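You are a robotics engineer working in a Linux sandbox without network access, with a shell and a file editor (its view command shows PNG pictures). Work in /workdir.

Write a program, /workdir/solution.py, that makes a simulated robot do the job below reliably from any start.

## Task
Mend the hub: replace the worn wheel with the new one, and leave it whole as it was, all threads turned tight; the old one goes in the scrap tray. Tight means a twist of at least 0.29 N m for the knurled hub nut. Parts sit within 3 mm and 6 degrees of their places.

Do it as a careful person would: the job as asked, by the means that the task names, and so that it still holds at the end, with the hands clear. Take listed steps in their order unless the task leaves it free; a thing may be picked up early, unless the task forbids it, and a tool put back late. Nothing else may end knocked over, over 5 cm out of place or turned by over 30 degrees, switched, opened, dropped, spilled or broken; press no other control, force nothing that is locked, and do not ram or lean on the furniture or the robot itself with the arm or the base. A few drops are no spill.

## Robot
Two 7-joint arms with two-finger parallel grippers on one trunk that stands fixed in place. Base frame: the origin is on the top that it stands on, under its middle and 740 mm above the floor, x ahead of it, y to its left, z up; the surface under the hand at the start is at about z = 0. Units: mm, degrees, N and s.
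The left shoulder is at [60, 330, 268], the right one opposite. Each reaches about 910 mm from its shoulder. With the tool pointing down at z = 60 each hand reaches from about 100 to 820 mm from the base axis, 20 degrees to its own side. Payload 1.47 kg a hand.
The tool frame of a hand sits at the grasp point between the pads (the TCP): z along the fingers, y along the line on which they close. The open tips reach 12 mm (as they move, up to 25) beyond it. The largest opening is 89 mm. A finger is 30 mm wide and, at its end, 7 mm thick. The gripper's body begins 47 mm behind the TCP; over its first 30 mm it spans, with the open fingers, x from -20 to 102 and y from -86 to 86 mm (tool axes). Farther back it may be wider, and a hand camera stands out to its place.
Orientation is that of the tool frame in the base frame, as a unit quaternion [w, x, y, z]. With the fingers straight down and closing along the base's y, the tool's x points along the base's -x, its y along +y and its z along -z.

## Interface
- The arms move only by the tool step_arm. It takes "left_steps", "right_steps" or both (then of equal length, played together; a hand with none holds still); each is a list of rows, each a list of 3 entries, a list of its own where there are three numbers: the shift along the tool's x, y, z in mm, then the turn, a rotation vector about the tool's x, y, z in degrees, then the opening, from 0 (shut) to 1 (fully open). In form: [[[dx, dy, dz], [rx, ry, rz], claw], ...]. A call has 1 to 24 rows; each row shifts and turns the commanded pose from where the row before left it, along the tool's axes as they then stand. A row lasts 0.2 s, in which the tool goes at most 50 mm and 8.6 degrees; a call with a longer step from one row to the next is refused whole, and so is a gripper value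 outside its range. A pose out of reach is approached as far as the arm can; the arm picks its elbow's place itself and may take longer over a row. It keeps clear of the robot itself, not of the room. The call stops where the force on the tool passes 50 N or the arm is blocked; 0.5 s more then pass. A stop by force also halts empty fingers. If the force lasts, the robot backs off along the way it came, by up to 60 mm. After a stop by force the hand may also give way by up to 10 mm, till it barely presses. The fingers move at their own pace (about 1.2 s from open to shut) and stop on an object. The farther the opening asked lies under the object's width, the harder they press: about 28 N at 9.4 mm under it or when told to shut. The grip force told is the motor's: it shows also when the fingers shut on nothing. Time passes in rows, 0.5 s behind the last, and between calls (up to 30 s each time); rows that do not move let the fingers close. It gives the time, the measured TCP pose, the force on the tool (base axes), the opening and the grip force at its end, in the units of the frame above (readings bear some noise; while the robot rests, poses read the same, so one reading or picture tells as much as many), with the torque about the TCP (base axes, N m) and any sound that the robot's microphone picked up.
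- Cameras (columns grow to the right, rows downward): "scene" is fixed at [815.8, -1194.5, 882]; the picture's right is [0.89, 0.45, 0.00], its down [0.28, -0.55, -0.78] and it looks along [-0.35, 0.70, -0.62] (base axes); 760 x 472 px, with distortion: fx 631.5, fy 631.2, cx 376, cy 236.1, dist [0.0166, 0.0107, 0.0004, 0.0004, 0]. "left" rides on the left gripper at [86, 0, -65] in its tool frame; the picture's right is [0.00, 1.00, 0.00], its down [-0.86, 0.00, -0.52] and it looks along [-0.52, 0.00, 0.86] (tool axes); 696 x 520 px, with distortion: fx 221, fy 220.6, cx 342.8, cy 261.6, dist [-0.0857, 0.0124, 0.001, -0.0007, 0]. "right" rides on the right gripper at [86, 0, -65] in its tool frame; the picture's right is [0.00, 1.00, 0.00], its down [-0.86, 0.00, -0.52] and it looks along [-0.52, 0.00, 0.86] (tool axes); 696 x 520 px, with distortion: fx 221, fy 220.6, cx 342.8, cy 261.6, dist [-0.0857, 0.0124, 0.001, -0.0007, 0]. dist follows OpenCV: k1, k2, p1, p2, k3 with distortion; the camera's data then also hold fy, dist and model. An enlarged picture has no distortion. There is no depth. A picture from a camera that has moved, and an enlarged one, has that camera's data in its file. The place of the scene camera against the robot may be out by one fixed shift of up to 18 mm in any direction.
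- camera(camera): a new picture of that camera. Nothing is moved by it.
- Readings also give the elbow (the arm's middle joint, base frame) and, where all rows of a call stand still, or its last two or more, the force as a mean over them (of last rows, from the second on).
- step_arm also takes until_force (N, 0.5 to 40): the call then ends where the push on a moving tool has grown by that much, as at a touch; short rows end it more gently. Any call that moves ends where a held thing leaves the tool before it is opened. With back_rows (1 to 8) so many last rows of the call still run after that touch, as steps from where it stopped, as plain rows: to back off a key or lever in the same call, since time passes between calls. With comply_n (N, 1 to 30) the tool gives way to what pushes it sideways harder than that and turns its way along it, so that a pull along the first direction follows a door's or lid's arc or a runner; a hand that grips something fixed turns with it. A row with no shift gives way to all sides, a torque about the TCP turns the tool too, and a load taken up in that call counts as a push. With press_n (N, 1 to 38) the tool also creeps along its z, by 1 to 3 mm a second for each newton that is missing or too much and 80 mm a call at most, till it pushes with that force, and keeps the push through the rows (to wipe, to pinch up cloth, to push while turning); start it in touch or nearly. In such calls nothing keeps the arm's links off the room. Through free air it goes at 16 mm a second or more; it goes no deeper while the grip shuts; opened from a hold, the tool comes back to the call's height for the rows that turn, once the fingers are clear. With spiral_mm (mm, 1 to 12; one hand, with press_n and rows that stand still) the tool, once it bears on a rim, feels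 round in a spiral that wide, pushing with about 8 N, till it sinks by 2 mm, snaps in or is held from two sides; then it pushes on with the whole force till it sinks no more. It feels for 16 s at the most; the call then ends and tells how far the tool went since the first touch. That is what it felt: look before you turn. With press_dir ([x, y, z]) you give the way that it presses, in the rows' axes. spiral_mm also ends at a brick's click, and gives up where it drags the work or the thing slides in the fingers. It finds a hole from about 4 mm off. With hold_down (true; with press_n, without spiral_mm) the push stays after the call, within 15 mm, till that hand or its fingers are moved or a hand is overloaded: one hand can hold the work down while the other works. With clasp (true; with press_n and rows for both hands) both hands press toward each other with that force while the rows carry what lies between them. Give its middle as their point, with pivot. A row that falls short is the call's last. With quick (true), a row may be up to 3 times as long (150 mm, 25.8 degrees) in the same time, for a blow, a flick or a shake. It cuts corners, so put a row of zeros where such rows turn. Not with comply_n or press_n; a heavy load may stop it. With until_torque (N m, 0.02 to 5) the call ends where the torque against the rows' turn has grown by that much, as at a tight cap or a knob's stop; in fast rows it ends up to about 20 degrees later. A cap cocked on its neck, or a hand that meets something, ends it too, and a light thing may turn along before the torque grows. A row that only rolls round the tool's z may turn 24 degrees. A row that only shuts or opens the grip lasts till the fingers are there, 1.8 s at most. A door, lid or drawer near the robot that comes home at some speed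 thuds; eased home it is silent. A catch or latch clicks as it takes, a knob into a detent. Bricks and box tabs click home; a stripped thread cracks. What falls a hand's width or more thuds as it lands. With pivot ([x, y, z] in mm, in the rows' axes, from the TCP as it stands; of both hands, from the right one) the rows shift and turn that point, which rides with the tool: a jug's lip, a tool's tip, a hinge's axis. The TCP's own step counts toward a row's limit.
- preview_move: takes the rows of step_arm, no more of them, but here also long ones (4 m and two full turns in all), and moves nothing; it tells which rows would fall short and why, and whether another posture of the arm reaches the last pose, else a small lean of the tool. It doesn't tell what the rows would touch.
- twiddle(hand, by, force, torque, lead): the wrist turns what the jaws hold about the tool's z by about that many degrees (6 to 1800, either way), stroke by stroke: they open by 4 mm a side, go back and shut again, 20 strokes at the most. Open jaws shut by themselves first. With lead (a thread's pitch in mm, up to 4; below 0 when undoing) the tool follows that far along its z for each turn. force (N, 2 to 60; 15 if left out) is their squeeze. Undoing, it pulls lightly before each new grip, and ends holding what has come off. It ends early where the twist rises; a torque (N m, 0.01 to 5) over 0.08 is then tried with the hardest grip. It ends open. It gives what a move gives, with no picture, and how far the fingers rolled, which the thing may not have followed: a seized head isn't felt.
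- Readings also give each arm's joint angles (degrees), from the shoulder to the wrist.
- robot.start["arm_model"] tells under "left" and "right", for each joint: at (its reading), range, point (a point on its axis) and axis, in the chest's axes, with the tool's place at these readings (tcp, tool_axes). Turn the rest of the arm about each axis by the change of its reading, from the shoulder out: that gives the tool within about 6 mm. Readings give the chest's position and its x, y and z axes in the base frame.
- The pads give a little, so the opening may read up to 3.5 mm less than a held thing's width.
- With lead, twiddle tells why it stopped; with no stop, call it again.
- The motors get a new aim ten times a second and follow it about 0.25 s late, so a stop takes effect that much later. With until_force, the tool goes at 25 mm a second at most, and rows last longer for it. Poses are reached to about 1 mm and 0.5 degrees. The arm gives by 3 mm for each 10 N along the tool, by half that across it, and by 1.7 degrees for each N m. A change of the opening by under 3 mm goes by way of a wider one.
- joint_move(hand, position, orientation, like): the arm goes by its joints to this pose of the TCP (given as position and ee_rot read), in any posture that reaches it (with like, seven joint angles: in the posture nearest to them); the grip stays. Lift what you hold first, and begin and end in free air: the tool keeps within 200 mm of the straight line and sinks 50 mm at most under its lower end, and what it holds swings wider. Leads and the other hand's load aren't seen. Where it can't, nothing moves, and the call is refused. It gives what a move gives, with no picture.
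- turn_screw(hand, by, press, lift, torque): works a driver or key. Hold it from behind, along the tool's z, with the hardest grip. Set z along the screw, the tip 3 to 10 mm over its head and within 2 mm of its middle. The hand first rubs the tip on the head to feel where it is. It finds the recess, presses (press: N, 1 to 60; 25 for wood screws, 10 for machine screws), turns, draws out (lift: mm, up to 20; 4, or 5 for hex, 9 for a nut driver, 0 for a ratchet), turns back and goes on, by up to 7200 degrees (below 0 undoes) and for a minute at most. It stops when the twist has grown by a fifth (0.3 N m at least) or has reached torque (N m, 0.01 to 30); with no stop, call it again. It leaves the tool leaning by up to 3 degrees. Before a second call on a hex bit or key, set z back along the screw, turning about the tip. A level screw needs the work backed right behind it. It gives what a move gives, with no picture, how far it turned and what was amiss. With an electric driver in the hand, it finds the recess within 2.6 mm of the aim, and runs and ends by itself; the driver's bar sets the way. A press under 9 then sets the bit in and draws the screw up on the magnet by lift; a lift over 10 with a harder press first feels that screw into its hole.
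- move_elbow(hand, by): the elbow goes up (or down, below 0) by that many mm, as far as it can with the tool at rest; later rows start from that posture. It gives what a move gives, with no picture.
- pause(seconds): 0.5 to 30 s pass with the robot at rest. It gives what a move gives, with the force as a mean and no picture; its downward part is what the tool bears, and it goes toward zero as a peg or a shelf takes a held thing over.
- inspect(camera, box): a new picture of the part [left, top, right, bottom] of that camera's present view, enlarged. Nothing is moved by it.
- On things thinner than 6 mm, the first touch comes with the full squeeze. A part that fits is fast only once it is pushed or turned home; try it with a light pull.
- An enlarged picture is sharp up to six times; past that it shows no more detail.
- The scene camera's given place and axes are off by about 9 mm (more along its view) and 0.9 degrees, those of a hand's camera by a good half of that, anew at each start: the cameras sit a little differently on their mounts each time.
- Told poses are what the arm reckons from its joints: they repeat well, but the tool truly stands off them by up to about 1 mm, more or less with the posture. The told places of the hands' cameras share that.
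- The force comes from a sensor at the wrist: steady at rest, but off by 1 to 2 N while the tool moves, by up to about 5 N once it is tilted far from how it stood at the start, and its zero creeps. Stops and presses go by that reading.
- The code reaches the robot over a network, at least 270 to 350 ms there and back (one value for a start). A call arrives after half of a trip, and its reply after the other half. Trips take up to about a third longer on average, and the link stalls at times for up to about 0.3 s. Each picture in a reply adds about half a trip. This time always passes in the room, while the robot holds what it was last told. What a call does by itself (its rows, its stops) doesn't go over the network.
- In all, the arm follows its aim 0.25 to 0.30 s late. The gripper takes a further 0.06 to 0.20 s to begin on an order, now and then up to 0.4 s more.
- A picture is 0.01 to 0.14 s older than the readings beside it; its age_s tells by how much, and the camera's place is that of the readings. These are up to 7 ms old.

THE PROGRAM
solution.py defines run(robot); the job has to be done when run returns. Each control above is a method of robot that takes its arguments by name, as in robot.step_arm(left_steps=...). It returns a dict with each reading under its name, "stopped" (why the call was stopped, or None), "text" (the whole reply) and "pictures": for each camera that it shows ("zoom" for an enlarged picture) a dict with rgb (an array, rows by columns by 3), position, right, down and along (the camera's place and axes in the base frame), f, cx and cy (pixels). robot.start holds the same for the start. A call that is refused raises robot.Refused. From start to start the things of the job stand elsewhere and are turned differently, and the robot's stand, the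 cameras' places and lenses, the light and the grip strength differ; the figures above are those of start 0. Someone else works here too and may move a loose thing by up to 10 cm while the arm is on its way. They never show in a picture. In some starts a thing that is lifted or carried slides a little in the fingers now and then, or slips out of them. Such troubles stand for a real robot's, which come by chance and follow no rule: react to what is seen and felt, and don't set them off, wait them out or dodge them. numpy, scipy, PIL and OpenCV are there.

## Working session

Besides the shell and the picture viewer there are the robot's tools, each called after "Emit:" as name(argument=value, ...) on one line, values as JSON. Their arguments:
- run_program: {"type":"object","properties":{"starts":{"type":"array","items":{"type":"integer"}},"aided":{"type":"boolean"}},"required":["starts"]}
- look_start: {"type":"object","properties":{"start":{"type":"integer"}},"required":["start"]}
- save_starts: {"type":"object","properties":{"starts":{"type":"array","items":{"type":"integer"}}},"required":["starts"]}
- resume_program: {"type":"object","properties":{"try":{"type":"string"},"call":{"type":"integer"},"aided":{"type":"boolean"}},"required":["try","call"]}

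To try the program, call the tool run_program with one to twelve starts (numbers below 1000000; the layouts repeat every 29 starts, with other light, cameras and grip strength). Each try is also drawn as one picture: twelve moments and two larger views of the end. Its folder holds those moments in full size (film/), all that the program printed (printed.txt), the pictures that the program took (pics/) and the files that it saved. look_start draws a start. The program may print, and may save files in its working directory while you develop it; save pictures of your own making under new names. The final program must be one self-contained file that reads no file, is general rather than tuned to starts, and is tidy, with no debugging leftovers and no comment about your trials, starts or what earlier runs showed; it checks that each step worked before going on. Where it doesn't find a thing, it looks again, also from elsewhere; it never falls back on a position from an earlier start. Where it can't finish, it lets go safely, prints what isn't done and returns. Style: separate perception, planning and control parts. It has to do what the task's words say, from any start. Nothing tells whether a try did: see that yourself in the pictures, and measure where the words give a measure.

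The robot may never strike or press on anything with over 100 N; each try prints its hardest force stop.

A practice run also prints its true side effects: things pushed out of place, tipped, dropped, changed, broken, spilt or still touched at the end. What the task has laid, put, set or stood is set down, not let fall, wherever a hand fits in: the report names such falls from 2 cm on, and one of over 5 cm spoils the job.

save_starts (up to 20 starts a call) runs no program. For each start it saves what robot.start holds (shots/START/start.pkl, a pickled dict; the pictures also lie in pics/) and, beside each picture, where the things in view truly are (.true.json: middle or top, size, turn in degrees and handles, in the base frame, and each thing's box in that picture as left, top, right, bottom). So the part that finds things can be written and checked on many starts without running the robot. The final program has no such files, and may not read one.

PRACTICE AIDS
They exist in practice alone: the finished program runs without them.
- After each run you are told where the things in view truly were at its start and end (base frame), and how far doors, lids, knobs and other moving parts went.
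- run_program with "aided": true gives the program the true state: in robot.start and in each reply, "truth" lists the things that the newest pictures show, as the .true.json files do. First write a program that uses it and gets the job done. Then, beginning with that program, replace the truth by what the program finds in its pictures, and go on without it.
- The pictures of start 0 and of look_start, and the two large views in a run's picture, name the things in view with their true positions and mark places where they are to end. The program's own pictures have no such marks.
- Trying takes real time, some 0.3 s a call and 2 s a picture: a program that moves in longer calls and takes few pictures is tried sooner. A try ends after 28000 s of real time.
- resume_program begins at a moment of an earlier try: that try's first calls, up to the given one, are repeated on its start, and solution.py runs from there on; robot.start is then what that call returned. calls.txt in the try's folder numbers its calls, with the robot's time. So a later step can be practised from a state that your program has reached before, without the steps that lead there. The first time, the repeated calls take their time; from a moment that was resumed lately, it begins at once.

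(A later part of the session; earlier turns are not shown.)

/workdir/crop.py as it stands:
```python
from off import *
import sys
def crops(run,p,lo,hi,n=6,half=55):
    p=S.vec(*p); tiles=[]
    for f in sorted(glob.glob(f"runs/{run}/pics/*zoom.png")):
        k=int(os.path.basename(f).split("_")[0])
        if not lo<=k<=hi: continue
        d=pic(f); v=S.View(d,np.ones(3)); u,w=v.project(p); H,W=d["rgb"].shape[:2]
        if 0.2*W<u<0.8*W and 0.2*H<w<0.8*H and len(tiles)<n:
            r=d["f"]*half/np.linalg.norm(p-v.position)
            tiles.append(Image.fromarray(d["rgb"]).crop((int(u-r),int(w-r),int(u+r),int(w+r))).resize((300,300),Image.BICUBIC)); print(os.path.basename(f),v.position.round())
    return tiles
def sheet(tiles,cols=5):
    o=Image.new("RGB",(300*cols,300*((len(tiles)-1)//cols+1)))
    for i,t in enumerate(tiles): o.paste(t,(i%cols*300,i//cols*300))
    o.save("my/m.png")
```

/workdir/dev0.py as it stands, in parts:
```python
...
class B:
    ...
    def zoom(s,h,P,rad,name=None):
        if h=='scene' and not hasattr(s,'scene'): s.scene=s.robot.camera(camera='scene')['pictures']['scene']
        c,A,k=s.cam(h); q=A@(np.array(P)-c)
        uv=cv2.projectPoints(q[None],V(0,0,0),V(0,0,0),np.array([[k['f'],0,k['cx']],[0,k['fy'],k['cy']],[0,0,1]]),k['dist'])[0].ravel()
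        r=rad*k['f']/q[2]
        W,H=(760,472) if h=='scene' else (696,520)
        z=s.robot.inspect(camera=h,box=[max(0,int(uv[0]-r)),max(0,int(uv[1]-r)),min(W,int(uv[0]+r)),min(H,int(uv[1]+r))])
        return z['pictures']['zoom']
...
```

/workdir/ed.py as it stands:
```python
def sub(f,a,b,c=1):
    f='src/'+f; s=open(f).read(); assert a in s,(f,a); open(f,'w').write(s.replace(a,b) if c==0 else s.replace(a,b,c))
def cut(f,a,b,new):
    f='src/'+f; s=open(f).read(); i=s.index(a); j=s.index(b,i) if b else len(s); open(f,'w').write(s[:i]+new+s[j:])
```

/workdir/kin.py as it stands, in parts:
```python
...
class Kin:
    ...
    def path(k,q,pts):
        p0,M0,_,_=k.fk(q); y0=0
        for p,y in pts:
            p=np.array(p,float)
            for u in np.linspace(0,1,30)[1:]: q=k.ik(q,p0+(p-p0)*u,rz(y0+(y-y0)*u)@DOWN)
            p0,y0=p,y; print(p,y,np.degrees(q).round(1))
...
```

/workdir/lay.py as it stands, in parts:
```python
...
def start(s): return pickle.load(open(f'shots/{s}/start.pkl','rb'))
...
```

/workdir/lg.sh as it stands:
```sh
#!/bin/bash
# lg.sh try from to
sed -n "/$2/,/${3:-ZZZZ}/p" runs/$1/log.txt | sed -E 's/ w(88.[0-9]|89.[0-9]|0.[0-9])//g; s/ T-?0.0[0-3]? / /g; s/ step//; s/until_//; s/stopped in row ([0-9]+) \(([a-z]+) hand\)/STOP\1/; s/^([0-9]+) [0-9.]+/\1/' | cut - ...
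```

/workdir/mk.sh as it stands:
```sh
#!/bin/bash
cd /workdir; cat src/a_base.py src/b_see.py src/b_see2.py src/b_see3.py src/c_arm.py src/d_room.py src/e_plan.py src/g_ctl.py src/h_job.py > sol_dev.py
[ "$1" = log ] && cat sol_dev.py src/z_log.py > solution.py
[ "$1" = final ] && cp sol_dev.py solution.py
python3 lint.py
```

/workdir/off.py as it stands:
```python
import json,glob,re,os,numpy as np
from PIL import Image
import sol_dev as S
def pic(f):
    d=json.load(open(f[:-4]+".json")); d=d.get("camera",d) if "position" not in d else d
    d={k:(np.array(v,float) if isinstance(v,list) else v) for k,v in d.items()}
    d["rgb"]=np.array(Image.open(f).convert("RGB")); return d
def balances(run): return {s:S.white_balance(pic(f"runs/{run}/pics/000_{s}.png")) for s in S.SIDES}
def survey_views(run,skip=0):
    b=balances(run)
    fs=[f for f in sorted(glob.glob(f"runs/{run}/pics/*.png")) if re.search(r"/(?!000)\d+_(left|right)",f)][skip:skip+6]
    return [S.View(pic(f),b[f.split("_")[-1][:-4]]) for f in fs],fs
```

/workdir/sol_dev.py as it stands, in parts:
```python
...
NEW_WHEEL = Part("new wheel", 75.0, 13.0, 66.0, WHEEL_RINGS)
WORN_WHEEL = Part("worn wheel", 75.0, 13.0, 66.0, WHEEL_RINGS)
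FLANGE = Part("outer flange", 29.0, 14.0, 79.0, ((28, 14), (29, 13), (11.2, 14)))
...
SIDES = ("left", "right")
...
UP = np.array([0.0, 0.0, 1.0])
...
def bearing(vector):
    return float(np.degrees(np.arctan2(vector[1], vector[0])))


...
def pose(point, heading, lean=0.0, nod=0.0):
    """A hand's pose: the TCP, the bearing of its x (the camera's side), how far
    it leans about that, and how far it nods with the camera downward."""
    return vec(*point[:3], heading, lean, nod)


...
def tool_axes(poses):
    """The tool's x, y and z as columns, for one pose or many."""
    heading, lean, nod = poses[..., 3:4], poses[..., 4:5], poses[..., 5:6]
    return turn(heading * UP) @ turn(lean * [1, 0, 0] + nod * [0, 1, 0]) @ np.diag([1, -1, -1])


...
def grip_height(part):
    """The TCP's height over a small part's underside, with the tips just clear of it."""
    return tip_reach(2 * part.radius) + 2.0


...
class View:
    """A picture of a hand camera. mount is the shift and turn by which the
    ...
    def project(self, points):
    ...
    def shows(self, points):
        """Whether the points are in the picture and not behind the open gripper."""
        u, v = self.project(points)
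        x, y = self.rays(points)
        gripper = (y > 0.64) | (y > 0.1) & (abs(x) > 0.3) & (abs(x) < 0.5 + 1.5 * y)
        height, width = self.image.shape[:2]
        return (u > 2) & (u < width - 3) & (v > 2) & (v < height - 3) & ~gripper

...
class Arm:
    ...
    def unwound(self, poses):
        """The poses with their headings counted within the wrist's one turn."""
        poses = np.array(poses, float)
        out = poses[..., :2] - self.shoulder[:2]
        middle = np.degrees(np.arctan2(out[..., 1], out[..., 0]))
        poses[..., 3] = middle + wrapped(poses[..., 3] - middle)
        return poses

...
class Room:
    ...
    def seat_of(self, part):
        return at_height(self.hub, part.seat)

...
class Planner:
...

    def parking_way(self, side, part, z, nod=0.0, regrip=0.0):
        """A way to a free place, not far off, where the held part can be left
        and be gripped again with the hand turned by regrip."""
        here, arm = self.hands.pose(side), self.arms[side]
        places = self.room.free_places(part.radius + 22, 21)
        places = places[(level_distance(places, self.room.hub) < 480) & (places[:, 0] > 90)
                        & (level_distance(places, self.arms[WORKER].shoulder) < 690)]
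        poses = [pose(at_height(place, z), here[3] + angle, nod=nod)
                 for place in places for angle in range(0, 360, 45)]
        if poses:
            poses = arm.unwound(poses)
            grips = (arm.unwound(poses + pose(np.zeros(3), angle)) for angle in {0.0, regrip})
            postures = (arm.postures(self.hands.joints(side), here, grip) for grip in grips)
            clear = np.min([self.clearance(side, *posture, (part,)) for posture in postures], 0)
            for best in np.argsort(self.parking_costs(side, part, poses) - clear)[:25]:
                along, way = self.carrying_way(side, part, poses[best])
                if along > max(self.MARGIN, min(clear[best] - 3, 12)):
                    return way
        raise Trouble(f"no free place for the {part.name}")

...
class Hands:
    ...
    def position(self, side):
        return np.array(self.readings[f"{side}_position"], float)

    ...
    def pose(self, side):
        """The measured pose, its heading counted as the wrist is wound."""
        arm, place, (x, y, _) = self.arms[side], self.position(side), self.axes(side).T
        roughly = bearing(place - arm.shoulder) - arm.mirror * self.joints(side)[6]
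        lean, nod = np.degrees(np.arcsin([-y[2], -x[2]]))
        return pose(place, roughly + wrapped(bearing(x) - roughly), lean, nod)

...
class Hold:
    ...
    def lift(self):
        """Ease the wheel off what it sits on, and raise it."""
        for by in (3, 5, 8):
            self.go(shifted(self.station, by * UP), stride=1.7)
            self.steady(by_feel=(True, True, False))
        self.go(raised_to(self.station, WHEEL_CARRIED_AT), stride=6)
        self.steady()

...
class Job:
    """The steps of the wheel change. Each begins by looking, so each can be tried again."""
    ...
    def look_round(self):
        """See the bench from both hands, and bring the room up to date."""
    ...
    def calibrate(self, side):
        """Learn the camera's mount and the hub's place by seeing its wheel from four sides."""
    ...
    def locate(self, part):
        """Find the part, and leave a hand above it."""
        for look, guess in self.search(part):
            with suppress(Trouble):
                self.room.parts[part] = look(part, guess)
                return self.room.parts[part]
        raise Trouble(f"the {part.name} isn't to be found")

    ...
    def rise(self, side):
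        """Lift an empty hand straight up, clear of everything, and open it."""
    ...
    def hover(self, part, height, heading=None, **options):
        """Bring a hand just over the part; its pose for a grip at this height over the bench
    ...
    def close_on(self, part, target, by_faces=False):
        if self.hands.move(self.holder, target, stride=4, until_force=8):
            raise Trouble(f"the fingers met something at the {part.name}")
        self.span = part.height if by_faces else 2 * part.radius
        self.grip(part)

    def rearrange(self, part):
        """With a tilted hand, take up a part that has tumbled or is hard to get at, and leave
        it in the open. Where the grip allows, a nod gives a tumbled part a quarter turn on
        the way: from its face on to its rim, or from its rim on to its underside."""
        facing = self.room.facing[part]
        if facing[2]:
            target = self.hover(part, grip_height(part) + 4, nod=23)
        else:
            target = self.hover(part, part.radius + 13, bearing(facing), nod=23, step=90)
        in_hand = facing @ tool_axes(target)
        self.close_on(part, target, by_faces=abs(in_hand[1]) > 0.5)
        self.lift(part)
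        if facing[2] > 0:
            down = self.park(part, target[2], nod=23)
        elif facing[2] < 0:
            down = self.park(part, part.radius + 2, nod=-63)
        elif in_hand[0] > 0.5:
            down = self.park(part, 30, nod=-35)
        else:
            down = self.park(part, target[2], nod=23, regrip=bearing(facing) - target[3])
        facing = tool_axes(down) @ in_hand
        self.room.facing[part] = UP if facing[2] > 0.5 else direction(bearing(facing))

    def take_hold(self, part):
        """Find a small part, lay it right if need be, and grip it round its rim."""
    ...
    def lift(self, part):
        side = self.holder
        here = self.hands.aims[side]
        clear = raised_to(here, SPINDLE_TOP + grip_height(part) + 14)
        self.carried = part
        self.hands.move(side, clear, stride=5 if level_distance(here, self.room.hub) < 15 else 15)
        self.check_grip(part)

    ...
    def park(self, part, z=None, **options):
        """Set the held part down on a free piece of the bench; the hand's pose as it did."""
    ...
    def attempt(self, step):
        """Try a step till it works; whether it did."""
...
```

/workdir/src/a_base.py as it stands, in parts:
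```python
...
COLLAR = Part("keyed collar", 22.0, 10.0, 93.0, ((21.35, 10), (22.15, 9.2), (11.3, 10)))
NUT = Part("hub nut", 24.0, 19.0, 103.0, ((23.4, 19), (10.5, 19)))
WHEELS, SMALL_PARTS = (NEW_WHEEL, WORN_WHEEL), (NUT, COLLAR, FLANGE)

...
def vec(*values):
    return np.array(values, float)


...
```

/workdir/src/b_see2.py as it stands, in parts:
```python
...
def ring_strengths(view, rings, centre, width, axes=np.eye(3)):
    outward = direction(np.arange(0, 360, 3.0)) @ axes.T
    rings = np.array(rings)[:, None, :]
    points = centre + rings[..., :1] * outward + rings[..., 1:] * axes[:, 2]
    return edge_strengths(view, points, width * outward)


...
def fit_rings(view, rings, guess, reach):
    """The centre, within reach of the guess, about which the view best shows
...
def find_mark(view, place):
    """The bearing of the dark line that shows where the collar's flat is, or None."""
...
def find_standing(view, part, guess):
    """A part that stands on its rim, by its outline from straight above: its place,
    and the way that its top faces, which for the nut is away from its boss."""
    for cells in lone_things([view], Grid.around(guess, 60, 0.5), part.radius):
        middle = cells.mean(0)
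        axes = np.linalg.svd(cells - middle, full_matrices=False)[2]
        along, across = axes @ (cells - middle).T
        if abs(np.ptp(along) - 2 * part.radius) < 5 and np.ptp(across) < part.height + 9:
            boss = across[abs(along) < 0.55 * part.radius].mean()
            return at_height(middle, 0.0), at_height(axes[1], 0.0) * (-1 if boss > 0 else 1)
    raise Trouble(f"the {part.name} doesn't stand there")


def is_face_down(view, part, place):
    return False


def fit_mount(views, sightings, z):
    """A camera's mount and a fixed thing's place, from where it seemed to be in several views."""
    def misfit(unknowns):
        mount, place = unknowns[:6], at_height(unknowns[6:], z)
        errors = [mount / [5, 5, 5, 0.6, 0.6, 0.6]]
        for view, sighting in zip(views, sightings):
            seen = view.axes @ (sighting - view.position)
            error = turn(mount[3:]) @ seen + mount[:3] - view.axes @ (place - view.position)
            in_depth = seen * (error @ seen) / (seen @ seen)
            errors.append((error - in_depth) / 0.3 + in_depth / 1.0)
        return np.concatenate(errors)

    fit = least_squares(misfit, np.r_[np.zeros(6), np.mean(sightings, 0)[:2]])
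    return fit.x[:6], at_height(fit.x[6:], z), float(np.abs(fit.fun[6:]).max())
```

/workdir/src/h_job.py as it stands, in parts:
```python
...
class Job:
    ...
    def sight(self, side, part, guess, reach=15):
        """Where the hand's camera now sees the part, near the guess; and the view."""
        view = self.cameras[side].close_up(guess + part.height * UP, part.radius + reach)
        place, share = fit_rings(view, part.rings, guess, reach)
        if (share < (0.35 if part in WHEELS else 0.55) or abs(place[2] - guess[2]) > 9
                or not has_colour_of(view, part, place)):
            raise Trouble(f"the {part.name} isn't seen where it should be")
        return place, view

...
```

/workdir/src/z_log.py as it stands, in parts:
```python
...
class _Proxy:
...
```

View /workdir/my/m.png

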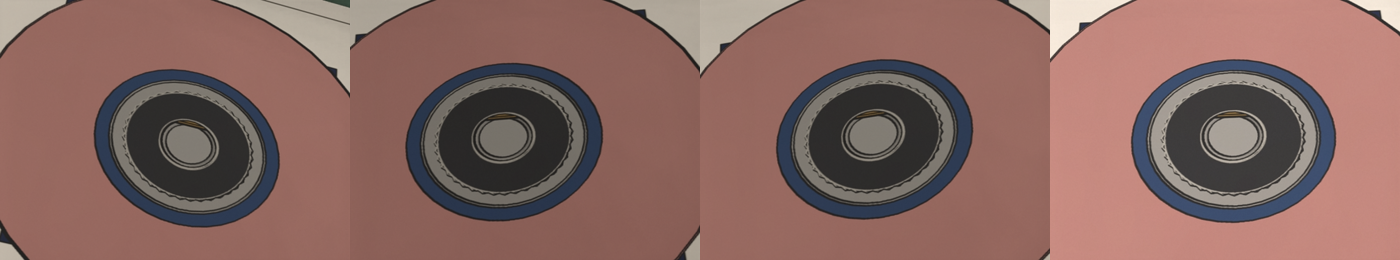

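```bash
cd /workdir && python3 - <<'E'
from ed import *
sub('a_base.py','''WHEELS, SMALL_PARTS''','''NUT_UNDERSIDE = ((23.4, 14), (16.4, 19), (10.5, 19))    # its rings when its boss is uppermost
WHEELS, SMALL_PARTS''')
sub('b_see2.py','''def is_face_down(view, part, place):
    return False
''','''def is_face_down(view, part, place):
    """Whether the nut shows its boss, or the collar no mark."""
    if part is NUT:
        rings = NUT_UNDERSIDE[1], (13.5, NUT.height)
        boss, plain = ring_strengths(view, rings, place, 0.4).mean(1)
        return boss - plain > 0.2
    return part is COLLAR and find_mark(view, place) is None


def fit_part(view, part, guess, reach):
    """As fit_rings, for a part that lies on either of its faces."""
    if part is NUT:
        place, share = fit_rings(view, NUT_UNDERSIDE, guess, reach)
        if is_face_down(view, part, place):
            return place, share
    return fit_rings(view, part.rings, guess, reach)
''')
sub('b_see2.py','''if abs(np.ptp(along) - 2 * part.radius) < 5 and np.ptp(across) < part.height + 9:''','''if 1.4 < np.ptp(along) / part.radius < 2.25 and -3 < np.ptp(across) - part.height < 9:''')
sub('h_job.py','place, share = fit_rings(view, part.rings, guess, reach)','place, share = fit_part(view, part, guess, reach)')
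E
./mk.sh; python3 - <<'E'
from crop import *
run='040_start48'; p=S.vec(86,-98,29); tiles=[]
for f in sorted(glob.glob(f"runs/{run}/pics/*.png")):
    k=int(os.path.basename(f).split("_")[0])
    if not 559<=k<=618 or 'scene' in f: continue
    d=pic(f); v=S.View(d,np.ones(3)); u,w=v.project(p); H,W=d["rgb"].shape[:2]
    if v.shows(p) and abs(v.position[0]-86)>60:
        r=d["f"]*50/np.linalg.norm(p-v.position)
        tiles.append(Image.fromarray(d["rgb"]).crop((int(u-r),int(w-r),int(u+r),int(w+r))).resize((300,300),Image.BICUBIC)); print(os.path.basename(f),v.position.round())
sheet(tiles[:10])
E
grep -h find_standing runs/03[3-9]*/log.txt runs/040*/log.txt | grep -v '!!' | cut -c1-120 | sort | uniq | head
```

```text
581_zoom.png [ 195. -101.  236.]
586_left.png [186. -36. 494.]
588_left.png [ 270. -107.  494.]
590_left.png [357. -20. 494.]
592_right.png [ 246. -414.  494.]
596_right.png [ 418. -399.  494.]
  -> find_standing hub nut (array([ 127. , -234.9,    0. ]), array([ 0.9, -0.5, -0. ]))
  -> find_standing hub nut (array([ 127.2, -234.6,    0. ]), array([ 0.9, -0.5, -0. ]))
  -> find_standing hub nut (array([ 127.2, -234.8,    0. ]), array([ 0.9, -0.5, -0. ]))
  -> find_standing hub nut (array([ 127.3, -234.8,    0. ]), array([ 0.9, -0.5, -0. ]))
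  -> find_standing hub nut (array([ 127.3, -234.9,    0. ]), array([ 0.9, -0.5, -0. ]))
  -> find_standing hub nut (array([311.9, -73.8,   0. ]), array([ 1. ,  0.3, -0. ]))
  -> find_standing keyed collar (array([308.3, 201.1,   0. ]), array([-0.3, -0.9, -0. ]))
  -> find_standing keyed collar (array([395.1, 225.8,   0. ]), array([ 0.9,  0.4, -0. ]))
```

View /workdir/my/m.png

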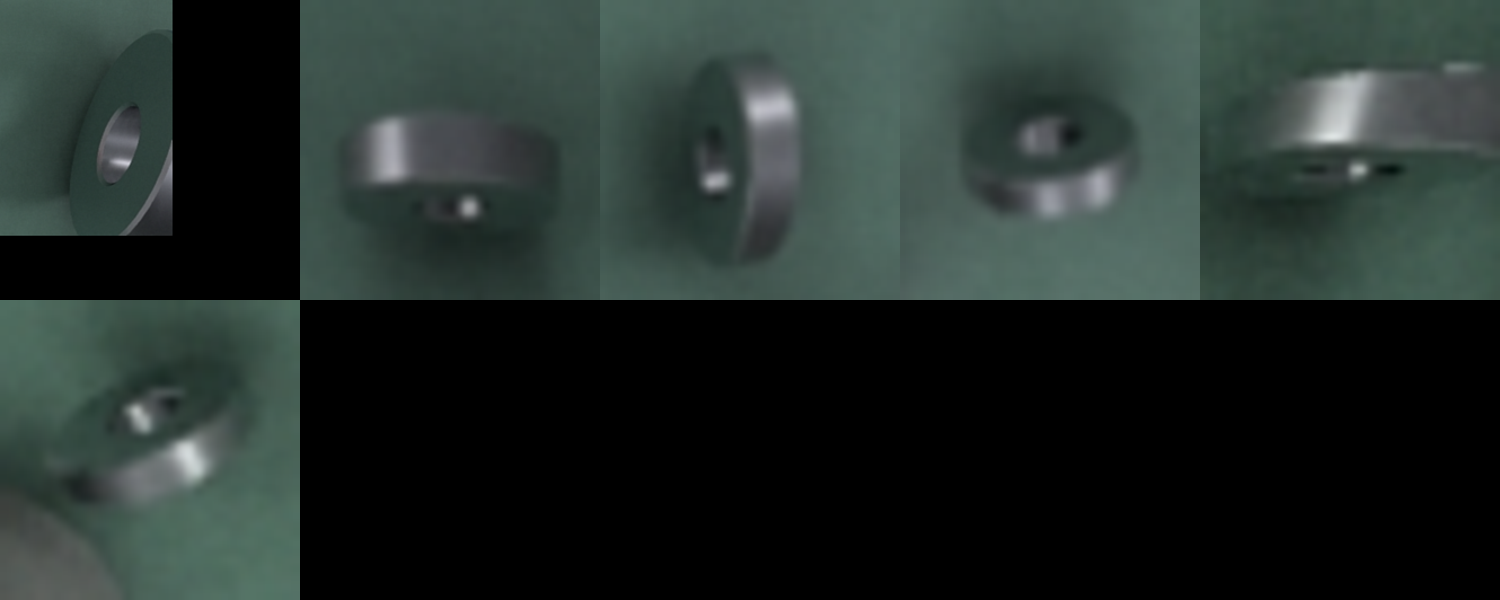

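```bash
cd /workdir && ./mk.sh && grep -n "NUT_UNDERSIDE\|fit_part\|1.4 <" sol_dev.py && ./lg.sh 040_start48 '== rearrange' 'ZZZZ' 130 | grep -v "fit_rings\|likely" | sed -n 1,75p
```

```text
45:NUT_UNDERSIDE = ((23.4, 14), (16.4, 19), (10.5, 19))    # its rings when its boss is uppermost
510:        if 1.4 < np.ptp(along) / part.radius < 2.25 and -3 < np.ptp(across) - part.height < 9:
519:        rings = NUT_UNDERSIDE[1], (13.5, NUT.height)
525:def fit_part(view, part, guess, reach):
528:        place, share = fit_rings(view, NUT_UNDERSIDE, guess, reach)
1405:        place, share = fit_part(view, part, guess, reach)
== rearrange keyed collar
58 join l[270.5 9. 171.6] h-66.1 F[-0.8 -0.1 -0.1] 
59 l[269.6 9.9 42.6] h-66.1 F[-1.4 -0.2 -0.1] T-0.05 w62.1 
60 l[270. 9.8 25.3] h-66.2 F[-1.2 0.2 0.8] w62.1 {'force': 8} 
61 l[271.7 8.8 27.9] h-66.0 F[0.4 0.9 4.4] w43.2 
     truth keyed collar [270, 12, 130, -106, 0]
62 l[269.9 10.3 153.1] h-66.2 F[-0.8 -0.4 -1.5] T-0.05 w43.2 
     truth keyed collar [396, 231, 40, -61, 86]
63 l[374.8 221.9 43.3] h23.8 F[-1.4 -0.7 -2.3] w43.2 
     truth keyed collar [395, 232, 28, -61, 86]
64 l[373.9 222.1 30.9] h23.9 F[-1.2 -0.7 -2.2] w43.2 {'force': 10} 
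     truth keyed collar [395, 232, 22, -61, 86]
65 l[374.4 222.1 24.2] h23.9 F[-0.7 -0.8 -1.4] w43.2 {'force': 4.0} STOP6: the force on the tool changed by as much as was asked; 
     truth keyed collar [395, 228, 22, -66, 90]
66 l[374.4 222.1 24.3] h23.9 F[-0.9 -0.3 -1.5] T-0.04 w58.3 
67 l[373.9 221.8 172.6] h23.8 F[-1.3 -0.6 -1.3] w58.3 
68 l[374.1 221.9 172.5] h23.8 F[-1.6 -0.6 -1.2] T-0.04 
69 join l[293.8 249.5 172.5] h-19.0 F[0.4 -0.1 -0.1] 
  -> find_standing keyed collar (array([395.1, 225.8,   0. ]), array([ 0.9,  0.4, -0. ]))
  -> locate keyed collar [395.1 225.8   0. ]
== rearrange keyed collar
71 join l[395.8 225.9 172.6] h-156.2 F[0. -0.4 -0.2] T0.04 
72 l[395. 226.6 52.5] h-155.6 F[0.3 -0.3 -0.2] w62.3 
73 l[394.9 226.5 34.9] h-155.6 F[0.3 -0.2 -0.6] w62.3 {'force': 8} 
74 l[394.9 226.4 35.1] h-155.6 F[0.1 -0.2 -0.3] w43.5 
     truth keyed collar [395, 227, 139, -66, 90]
75 l[393.9 225.9 151.8] h-155.6 F[0.3 -0.7 -1.6] T0.07 w43.5 
     truth keyed collar [312, 201, 39, -20, 90]
76 l[311.4 199.9 52. ] h-110.1 F[-0.2 -0.5 -1.1] w43.5 
     truth keyed collar [312, 201, 27, -20, 90]
77 l[311.8 199.9 40. ] h-110.1 F[-0.3 -0.3 -1. ] w43.5 {'force': 10} 
     truth keyed collar [313, 201, 22, -20, 90]
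78 l[312.3 200. 35.2] h-110.1 F[-0.7 0. 0.2] w43.5 {'force': 4.0} STOP6: the force on the tool changed by as much as was asked; th
     truth keyed collar [310, 202, 21, -20, 90]
79 l[312.3 200. 35.1] h-110.3 F[-0.4 -0.2 -0.3] w57.7 
80 l[311.4 199.4 171.8] h-110.2 F[-0.1 0. -0.3] w57.7 
81 l[311.5 199.4 171.7] h-110.1 F[-0.3 -0. -0.3] 
82 join l[235.4 239.5 172.4] h-27.3 F[0.7 -0.1 -0.3] 
  -> find_standing keyed collar (array([308.3, 201.1,   0. ]), array([-0.3, -0.9, -0. ]))
  -> locate keyed collar [308.3 201.1   0. ]
84 join l[308.3 201.8 172.2] h-110.7 F[0.6 -0.2 -0.2] 
86 join l[300. 240.4 220.3] h-22.8 F[0.9 0.2 -0.3] 
87 join l[308.2 202. 172.2] h52.7 F[0.5 0.1 0.5] 
89 join l[300.3 240.5 220.2] h-21.2 F[0.3 -0.6 0. ] 
90 join l[308.8 201.2 172.7] h-107.6 F[0.1 -0.2 0. ] 
92 join l[299.6 160.4 220.6] h-115.2 F[0.1 0.1 -0.5] 
93 join l[307.7 -202.6 171.7] h-64.8 F[0.2 0.3 0.1] 
  -> is_face_down outer flange False
  -> locate outer flange [ 305.4 -202.7   74.2]
95 l[305.7 -202.4 173.1] h-64.9 F[0.6 -0.2 0.1] 
96 l[306. -201.8 120. ] h-64.9 F[0.3 -0.1 0.1] w75.7 
98 l[306.5 -202.5 97.8] h-64.9 F[0.3 0.1 0.3] w75.7 {'force': 8} 
99 l[307. -203.1 100.9] h-64.9 F[0.6 0.2 2.3] w56.3 
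     truth outer flange [307, -202, 136, -49, 0]
100 l[306. -202. 151.] h-64.9 F[0.3 -0.2 -2.3] w56.0 
     truth outer flange [272, -30, 26, -4, 0]
101 l[271.2 -30.4 41. ] h-20.0 F[0.1 0. -2.5] w56.0 
     truth outer flange [272, -30, 14, -4, 0]
102 l[271.3 -30.4 29.6] h-20.0 F[0.2 -0.2 -2.1] w56.0 {'force': 10} 
     truth outer flange [272, -30, 7, -4, 0]
103 l[271.6 -30.2 22.4] h-20.0 F[0.1 -0.3 1. ] w56.0 {'force': 4.0} 
104 l[271.4 -30.3 21. ] h-20.0 F[0.3 -0.2 0.7] w71.6 
105 l[271.9 -31.4 171.6] h-20.0 F[0.2 -0.5 0. ] w71.6 
106 l[271.9 -31.4 171.8] h-20.0 F[0.3 -0.3 0.1] 
107 l[270.4 -30.4 171.9] h-20.0 F[0.6 0.1 -0.2] 
  -> is_face_down outer flange False
  -> locate outer flange [270.6 -31.5  -4.6]
== rearrange outer flange
109 join l[270.4 -31.6 171.5] h-35.2 F[-0.7 0. 0. ] 
110 l[270.3 -31.8 44.6] h-35.0 F[-0.8 0.1 0.1] w75.7 
111 l[270.4 -31.8 22.5] h-34.9 F[-0.9 0. 0.3] w75.7 {'force': 8} 
     truth outer flange [271, -32, 7, -4, 0]
112 l[271.9 -32.5 25.7] h-34.9 F[-0.5 0.4 4.7] T0.09 w58.0 
     truth outer flange [270, -30, 130, -5, 0]
113 l[270.4 -31.2 149. ] h-34.9 F[-0.9 0.1 -2.4] w58.0 
```

```bash
cd /workdir && python3 - <<'E'
from ed import *
sub('e_plan.py','''    def parking_way(self, side, part, z, nod=0.0, regrip=0.0):
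        """A way to a free place, not far off, where the held part can be left
        and be gripped again with the hand turned by regrip."""''','''    def parking_way(self, side, part, z, nod=0.0, regrip=(0.0, 0.0)):
        """A way to a free place, not far off, where the held part can be left and
        be gripped again. regrip is the hand's further turn for that, and its nod."""''')
sub('e_plan.py','''            grips = (arm.unwound(poses + pose(np.zeros(3), angle)) for angle in {0.0, regrip})
''','''            grips = (arm.unwound(poses + pose(np.zeros(3), angle, nod=nodding - nod))
                     for angle, nodding in {(0.0, nod), regrip})
''')
cut('h_job.py','''        facing = self.room.facing[part]
        if facing[2]:''','''        facing = tool_axes(down) @ in_hand''','''        facing, nod = self.room.facing[part], 23.0
        if facing[2]:
            target = self.hover(part, grip_height(part) + 4, nod=nod)
        else:
            target = self.hover(part, part.radius + 13, bearing(facing), nod=nod, step=90)
        in_hand = facing @ tool_axes(target)
        self.close_on(part, target, by_faces=abs(in_hand[1]) > 0.5)
        self.lift(part)
        if facing[2] > 0:
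            down = self.park(part, target[2], nod=nod)
        elif facing[2] < 0:
            down = self.park(part, part.radius + 2, nod=nod - 86, regrip=(0, nod))
        elif in_hand[0] > 0.5:
            down = self.park(part, 30, nod=-35)
        else:
            down = self.park(part, target[2], nod=nod, regrip=(bearing(facing) - target[3], nod))
''')
E
./mk.sh; cat > x3.py <<'E'

def run(robot):
    robot = _Proxy(robot)
    robot.start = dict(robot.start); robot.start["pictures"] = {s: robot.camera(camera=s)["pictures"][s] for s in SIDES}
    job = Job(robot)
    job.room.hub = vec(308, -202, 0); job.room.rest = vec(178, 62, 56)
    for p in (NEW_WHEEL, *SMALL_PARTS): job.room.parts[p] = job.room.seat_of(p)
    job.rise("left"); job.look_round(); job.calibrate("left")
    job.room.parts[WORN_WHEEL] = vec(396, -445, 4); job.room.parts[NUT] = vec(372, -64, 0)
    def off(p): job.take_hold(p); job.lift(p); job.park(p)
    print("nut", job.attempt(lambda: off(NUT)))
    for p in (COLLAR, FLANGE):
        job.attempt(lambda: off(p))
        def flip():
            job.locate(p)
            if job.room.facing[p][2]: job.room.facing[p] = -UP; job.rearrange(p)
        job.attempt(flip)
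        print(p.name, job.attempt(lambda: off(p)))
E
cat sol_dev.py src/z_log.py x3.py > solution.py
```

```text
(no output)
```

Emit:
resume_program(try="039_start48", call=379, aided=true)

```text
start 48: the program ran to its end; ended at 1519 s after 364 calls; force stops 0; side effects: none; picture: runs/041_start48/film.png
truly, at the start (base frame, mm): new wheel middle [178.0, 62.0, 63.0], turned -47.0 degrees; outer flange middle [308.0, -202.0, 86.0], turned -45.0 degrees; keyed collar middle [308.0, -202.0, 98.0], turned -45.0 degrees; knurled hub nut middle [308.0, -202.0, 113.0], turned -45.0 degrees; worn wheel middle [308.0, -202.0, 73.0], turned -45.0 degrees; scrap top [403.0, -461.0, 4.0], turned -16.0 degrees; leaflet middle [537.0, -73.0, 133.0], turned -50.0 degrees; scrap tray middle [403.0, -461.0, 13.0], turned -16.0 degrees; wheel rest middle [178.0, 62.0, 33.0], turned -47.0 degrees
truly, at the end (base frame, mm): new wheel middle [308.0, -202.0, 73.0], turned -47.0 degrees; outer flange middle [208.0, -94.0, 7.0], turned 34.0 degrees; keyed collar middle [270.0, 33.0, 5.0], turned -110.0 degrees; knurled hub nut middle [355.0, 220.0, 10.0], turned 98.0 degrees; worn wheel middle [396.0, -445.0, 11.0], turned -45.0 degrees; scrap top [403.0, -462.0, 4.0], turned -16.0 degrees; wheel rest middle [178.0, 62.0, 33.0], turned -47.0 degrees; leaflet middle [537.0, -73.0, 133.0], turned -50.0 degrees; scrap tray middle [403.0, -462.0, 13.0], turned -16.0 degrees
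Trouble: stopped in row 9 (left hand): the held thing left the tool; the commanded pose is now the measured one.
Trouble: no free place for the hub nut.
nut True
Trouble: stopped in row 7 (left hand): the held thing left the tool; the commanded pose is now the measured one.
Trouble: the keyed collar isn't to be found.
Trouble: the keyed collar isn't to be found.
Trouble: the keyed collar isn't seen where it should be.
Trouble: the keyed collar isn't seen where it should be.
Trouble: the keyed collar isn't in the fingers.
keyed collar True
Trouble: stopped in row 9 (left hand): the held thing left the tool; the commanded pose is now the measured one.
Trouble: stopped in row 8 (left hand): the held thing left the tool; the commanded pose is now the measured one.
outer flange True
```

```bash
cd /workdir && ./lg.sh 041_start48 '^1 ' 'ZZZZ' 125 | grep -E "==|!!|truth|locate|is_face|STOP" | grep -v "doesn't stand" | cut -c1-110 | sed 's/ *truth /t /; s/knurled hub //; s/keyed //; s/outer //' | head -170
```

```text
(no output)
```

```bash
cd /workdir && ./lg.sh 041_start48 '^[0-9]' 'ZZZZ' 125 | grep -E "==|!!|truth|locate|is_face|STOP" | grep -v "doesn't stand" | cut -c1-100 | sed 's/ *truth /t /; s/knurled hub //; s/keyed //; s/outer //' | head -190
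```

```text
  -> is_face_down hub nut False
  -> is_face_down hub nut True
  -> is_face_down hub nut True
  -> locate hub nut [ 201.7 -101.6    0. ]
== rearrange hub nut
t nut [188, -77, 10, -85, 180]
40 l[201.9 -101.8 145.2] h-160.3 F[0.3 -0.2 -0.2] w28.1 STOP9: the held thing left the tool; the com
  !! rearrange hub nut STOP9: the held thing left the tool; the commanded pose is now the measured o
== let_go 
  -> is_face_down hub nut False
  -> is_face_down hub nut True
  -> is_face_down hub nut True
  -> locate hub nut [188.6 -78.5   0. ]
== rearrange hub nut
t nut [190, -78, 132, -81, 179]
  !! rearrange hub nut no free place for the hub nut
== let_go 
t nut [254, -15, 25, -126, 157]
t nut [255, -16, 14, -123, 169]
61 l[248.4 -10. 31.6] h-47.1 F[0.6 -0.5 -1.7] w46.4 {'force': 4.0} STOP3: the force on the tool chan
t nut [255, -16, 10, -122, 180]
  -> is_face_down hub nut True
  -> is_face_down hub nut True
  -> locate hub nut [255.1 -17.2   0. ]
== rearrange hub nut
t nut [255, -17, 133, -122, 180]
t nut [84, -120, 107, 102, 94]
t nut [84, -119, 41, 103, 94]
t nut [84, -120, 30, 103, 94]
t nut [84, -120, 25, 102, 94]
74 l[102.2 -115.3 26.8] h-166.7 F[-2.5 0.4 0.1] T0.09 w48.1 {'force': 4.0} STOP6: the force on the t
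t nut [85, -120, 24, 103, 90]
  -> locate hub nut [  82.9 -121.4    0. ]
== rearrange hub nut
t nut [86, -121, 139, 103, 90]
t nut [262, -33, 39, 98, 32]
t nut [261, -33, 27, 98, 32]
t nut [262, -33, 19, 98, 32]
88 l[270.7 -31.3 28. ] h-167.3 F[-0.1 -0.2 0.2] T0.04 w47.6 {'force': 4.0} STOP6: the force on the t
t nut [271, -26, 10, 98, 0]
  -> is_face_down hub nut False
  -> is_face_down hub nut False
  -> locate hub nut [270.1 -26.7   0. ]
  -> is_face_down hub nut False
t nut [271, -27, 137, 98, 0]
t nut [356, 220, 27, 98, 1]
t nut [355, 221, 15, 98, 1]
t nut [355, 221, 10, 98, 1]
103 l[355.5 220.2 25.8] h-166.9 F[0.4 -0.3 -2. ] w47.6 {'force': 4.0} STOP6: the force on the tool c
  -> is_face_down collar False
  -> locate collar [ 306.3 -202.6   93. ]
t collar [336, -177, 93, -49, 27]
114 l[307.2 -201. 151.8] h-64.9 F[0. 0.2 0. ] w24.1 STOP7: the held thing left the tool; the command
== let_go 
115 l[307.2 -201. 151.8] h-64.9 F[0.2 0.1 0.2] w24.1 STOP1: the held thing left the tool; the comman
t collar [344, -173, 91, -50, 21]
116 l[307.7 -200.8 120.2] h-64.7 F[0. -0.1 0.6] w24.1 {'force': 10} STOP9: the force on the tool cha
  !! locate collar the keyed collar isn't to be found
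== let_go 
  !! locate collar the keyed collar isn't to be found
== let_go 
  -> is_face_down collar False
  -> locate collar [ 347.  -171.5   86.7]
== let_go 
  -> is_face_down collar False
  -> locate collar [ 344.2 -171.3   86.7]
== let_go 
  -> is_face_down collar False
  -> locate collar [ 346.9 -177.1   93.5]
== rearrange collar
t collar [350, -172, 84, -47, 0]
  !! rearrange collar the keyed collar isn't in the fingers
== let_go 
  -> is_face_down collar False
  -> locate collar [ 349.2 -173.7   79. ]
== rearrange collar
t collar [350, -174, 84, -47, 0]
t collar [349, -173, 126, -47, 0]
t collar [232, -68, 40, -77, 86]
t collar [233, -68, 28, -77, 86]
t collar [232, -68, 22, -77, 86]
232 l[206.2 -72.9 24.5] h9.5 F[-0.4 -0.5 -0.8] T0.04 w44.1 {'force': 4.0} STOP6: the force on the to
t collar [232, -75, 21, -80, 90]
t collar [233, -81, 22, -80, 90]
  -> locate collar [234.2 -82.2   0. ]
== rearrange collar
t collar [233, -83, 22, -80, 90]
t collar [233, -82, 139, -80, 90]
t collar [164, -94, 40, -80, 90]
t collar [164, -95, 27, -80, 90]
t collar [164, -94, 22, -80, 90]
245 l[164.5 -94.3 35.2] h-169.7 F[0.5 -0.2 -0.5] w43.5 {'force': 4.0} STOP6: the force on the tool c
t collar [164, -97, 22, -80, 90]
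  -> locate collar [163.4 -97.7   0. ]
== rearrange collar
t collar [164, -98, 139, -80, 90]
t collar [281, -37, 41, -114, 148]
t collar [281, -37, 29, -114, 148]
t collar [281, -38, 21, -114, 148]
258 l[270.4 -30.6 28.3] h-35.3 F[0.4 -0.2 -1.1] w42.3 {'force': 4.0} STOP6: the force on the tool ch
t collar [276, -33, 5, -110, 180]
  -> is_face_down collar False
  -> locate collar [275.2 -34.4   0. ]
t collar [275, -34, 132, -110, 180]
t collar [270, 33, 22, -110, 180]
t collar [270, 33, 11, -110, 180]
t collar [270, 33, 5, -110, 180]
272 l[271. 31.9 26.2] h-35.3 F[0.3 -0.2 0.3] T0.04 w42.3 {'force': 4.0} STOP6: the force on the tool
  -> is_face_down flange False
  -> locate flange [ 306.5 -202.5   79. ]
t flange [309, -202, 134, -47, 0]
t flange [228, -52, 24, -92, 0]
t flange [228, -52, 12, -92, 0]
t flange [228, -52, 7, -92, 0]
285 l[228.2 -52.6 23.8] h-109.8 F[0.7 -0.2 -2.3] w56.3 {'force': 4.0} STOP6: the force on the tool c
  -> is_face_down flange False
  -> locate flange [228.3 -53.4   0. ]
== rearrange flange
t flange [230, -55, 7, -92, 0]
294 l[228.6 -54.1 119.9] h-109.9 F[-0.7 0.2 -0.5] w38.0 STOP9: the held thing left the tool; the com
  !! rearrange flange STOP9: the held thing left the tool; the commanded pose is now the measu
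== let_go 
  -> is_face_down flange False
  -> locate flange [229.8 -55.9   0. ]
== rearrange flange
t flange [230, -56, 130, -92, 0]
t flange [332, -56, 47, -100, 86]
t flange [331, -56, 35, -100, 86]
t flange [332, -57, 29, -100, 86]
t flange [331, -54, 29, -101, 90]
  -> locate flange [332.5 -54.4   0. ]
== rearrange flange
t flange [331, -54, 136, -101, 90]
t flange [185, -74, 46, -57, 90]
t flange [185, -74, 34, -57, 90]
t flange [185, -74, 28, -57, 90]
321 l[186.9 -72.8 41.5] h-146.8 F[0.2 0. -2.9] T0.04 w56.0 {'force': 4.0} STOP6: the force on the to
  -> locate flange [185.4 -76.5   0. ]
== rearrange flange
t flange [186, -76, 28, -56, 90]
t flange [176, -69, 29, -57, 90]
331 l[185.6 -77.6 121.7] h33.2 F[0. -0.3 0.8] w37.7 STOP8: the held thing left the tool; the command
  !! rearrange flange STOP8: the held thing left the tool; the commanded pose is now the measu
== let_go 
  -> locate flange [175.5 -70.    0. ]
== rearrange flange
t flange [176, -70, 136, -57, 90]
t flange [92, -121, 142, 87, 148]
t flange [93, -122, 40, 87, 148]
t flange [94, -122, 28, 87, 148]
t flange [93, -122, 20, 87, 149]
t flange [95, -122, 7, 79, 180]
  -> is_face_down flange False
  -> locate flange [  94.3 -122.6   -0. ]
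t flange [95, -123, 134, 79, 180]
t flange [208, -93, 25, 35, 180]
t flange [208, -93, 14, 35, 180]
t flange [208, -94, 7, 34, 180]
361 l[208. -93.8 23.3] h167.8 F[0.8 -0.2 -2.3] w56.3 {'force': 4.0} STOP6: the force on the tool cha
```

```bash
cd /workdir && ./lg.sh 041_start48 '^116 ' '^165 ' 210 | grep -E "likely|fit_rings|!!" | sed 's/array//g; s/  */ /g' | head -24; python3 - <<'E'
from crop import *
run='041_start48'
ins=[int(l.split()[0]) for l in open(f"runs/{run}/calls.txt") if l.strip().endswith("inspect")]
fs=sorted(int(os.path.basename(f).split("_")[0]) for f in glob.glob(f"runs/{run}/pics/*zoom.png"))
print(len(ins),len(fs),fs)
t=crops(run,(344,-173,92),0,2000,n=10,half=50)
t=t[-6:]+crops(run,(276,-33,8),fs[-16],2000,n=2,half=35)+crops(run,(95,-122,10),fs[-3],2000,n=2,half=40)
sheet(t)
E
```

```text
 -> fit_rings [ 318.6 -206.3 106.4] 0.42
 -> likely_places keyed collar [([ 344.3, -172.6, 79. ])]
 -> fit_rings [ 344.3 -173. 82.1] 0.46
 !! find_standing keyed collar the keyed collar doesn't stand there
 -> likely_places keyed collar [([ 346.3, -174.6, 79. ]), ([ 348.3, -120.6, 0. ])]
 -> fit_rings [ 344.2 -172.9 82.1] 0.47
 -> fit_rings [ 353.2 -122.7 -0.8] 0.23
 !! locate keyed collar the keyed collar isn't to be found
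 -> fit_rings [ 322.5 -202. 104.4] 0.55
 -> likely_places keyed collar [([ 344.3, -172.6, 79. ])]
 -> fit_rings [ 347.6 -172.8 87.5] 0.43
 !! find_standing keyed collar the keyed collar doesn't stand there
96 45 [450, 453, 455, 457, 460, 468, 480, 486, 500, 515, 530, 533, 545, 547, 558, 564, 568, 586, 589, 592, 598, 602, 620, 623, 626, 633, 636, 641, 644, 649, 658, 664, 678, 691, 705, 708, 719, 721, 731, 742, 756, 769, 780, 796, 799]
450_zoom.png [ 329. -149.  265.]
453_zoom.png [ 334. -211.  375.]
457_zoom.png [ 256. -183.  375.]
564_zoom.png [ 425. -204.  236.]
586_zoom.png [ 427. -205.  236.]
598_zoom.png [ 426. -144.  236.]
620_zoom.png [ 428. -147.  236.]
633_zoom.png [389. -99. 236.]
636_zoom.png [391. -98. 195.]
641_zoom.png [333. -88. 237.]
705_zoom.png [341. -81. 236.]
708_zoom.png [346. -85. 108.]
796_zoom.png [  30. -162.  236.]
799_zoom.png [  22. -170.  109.]
```

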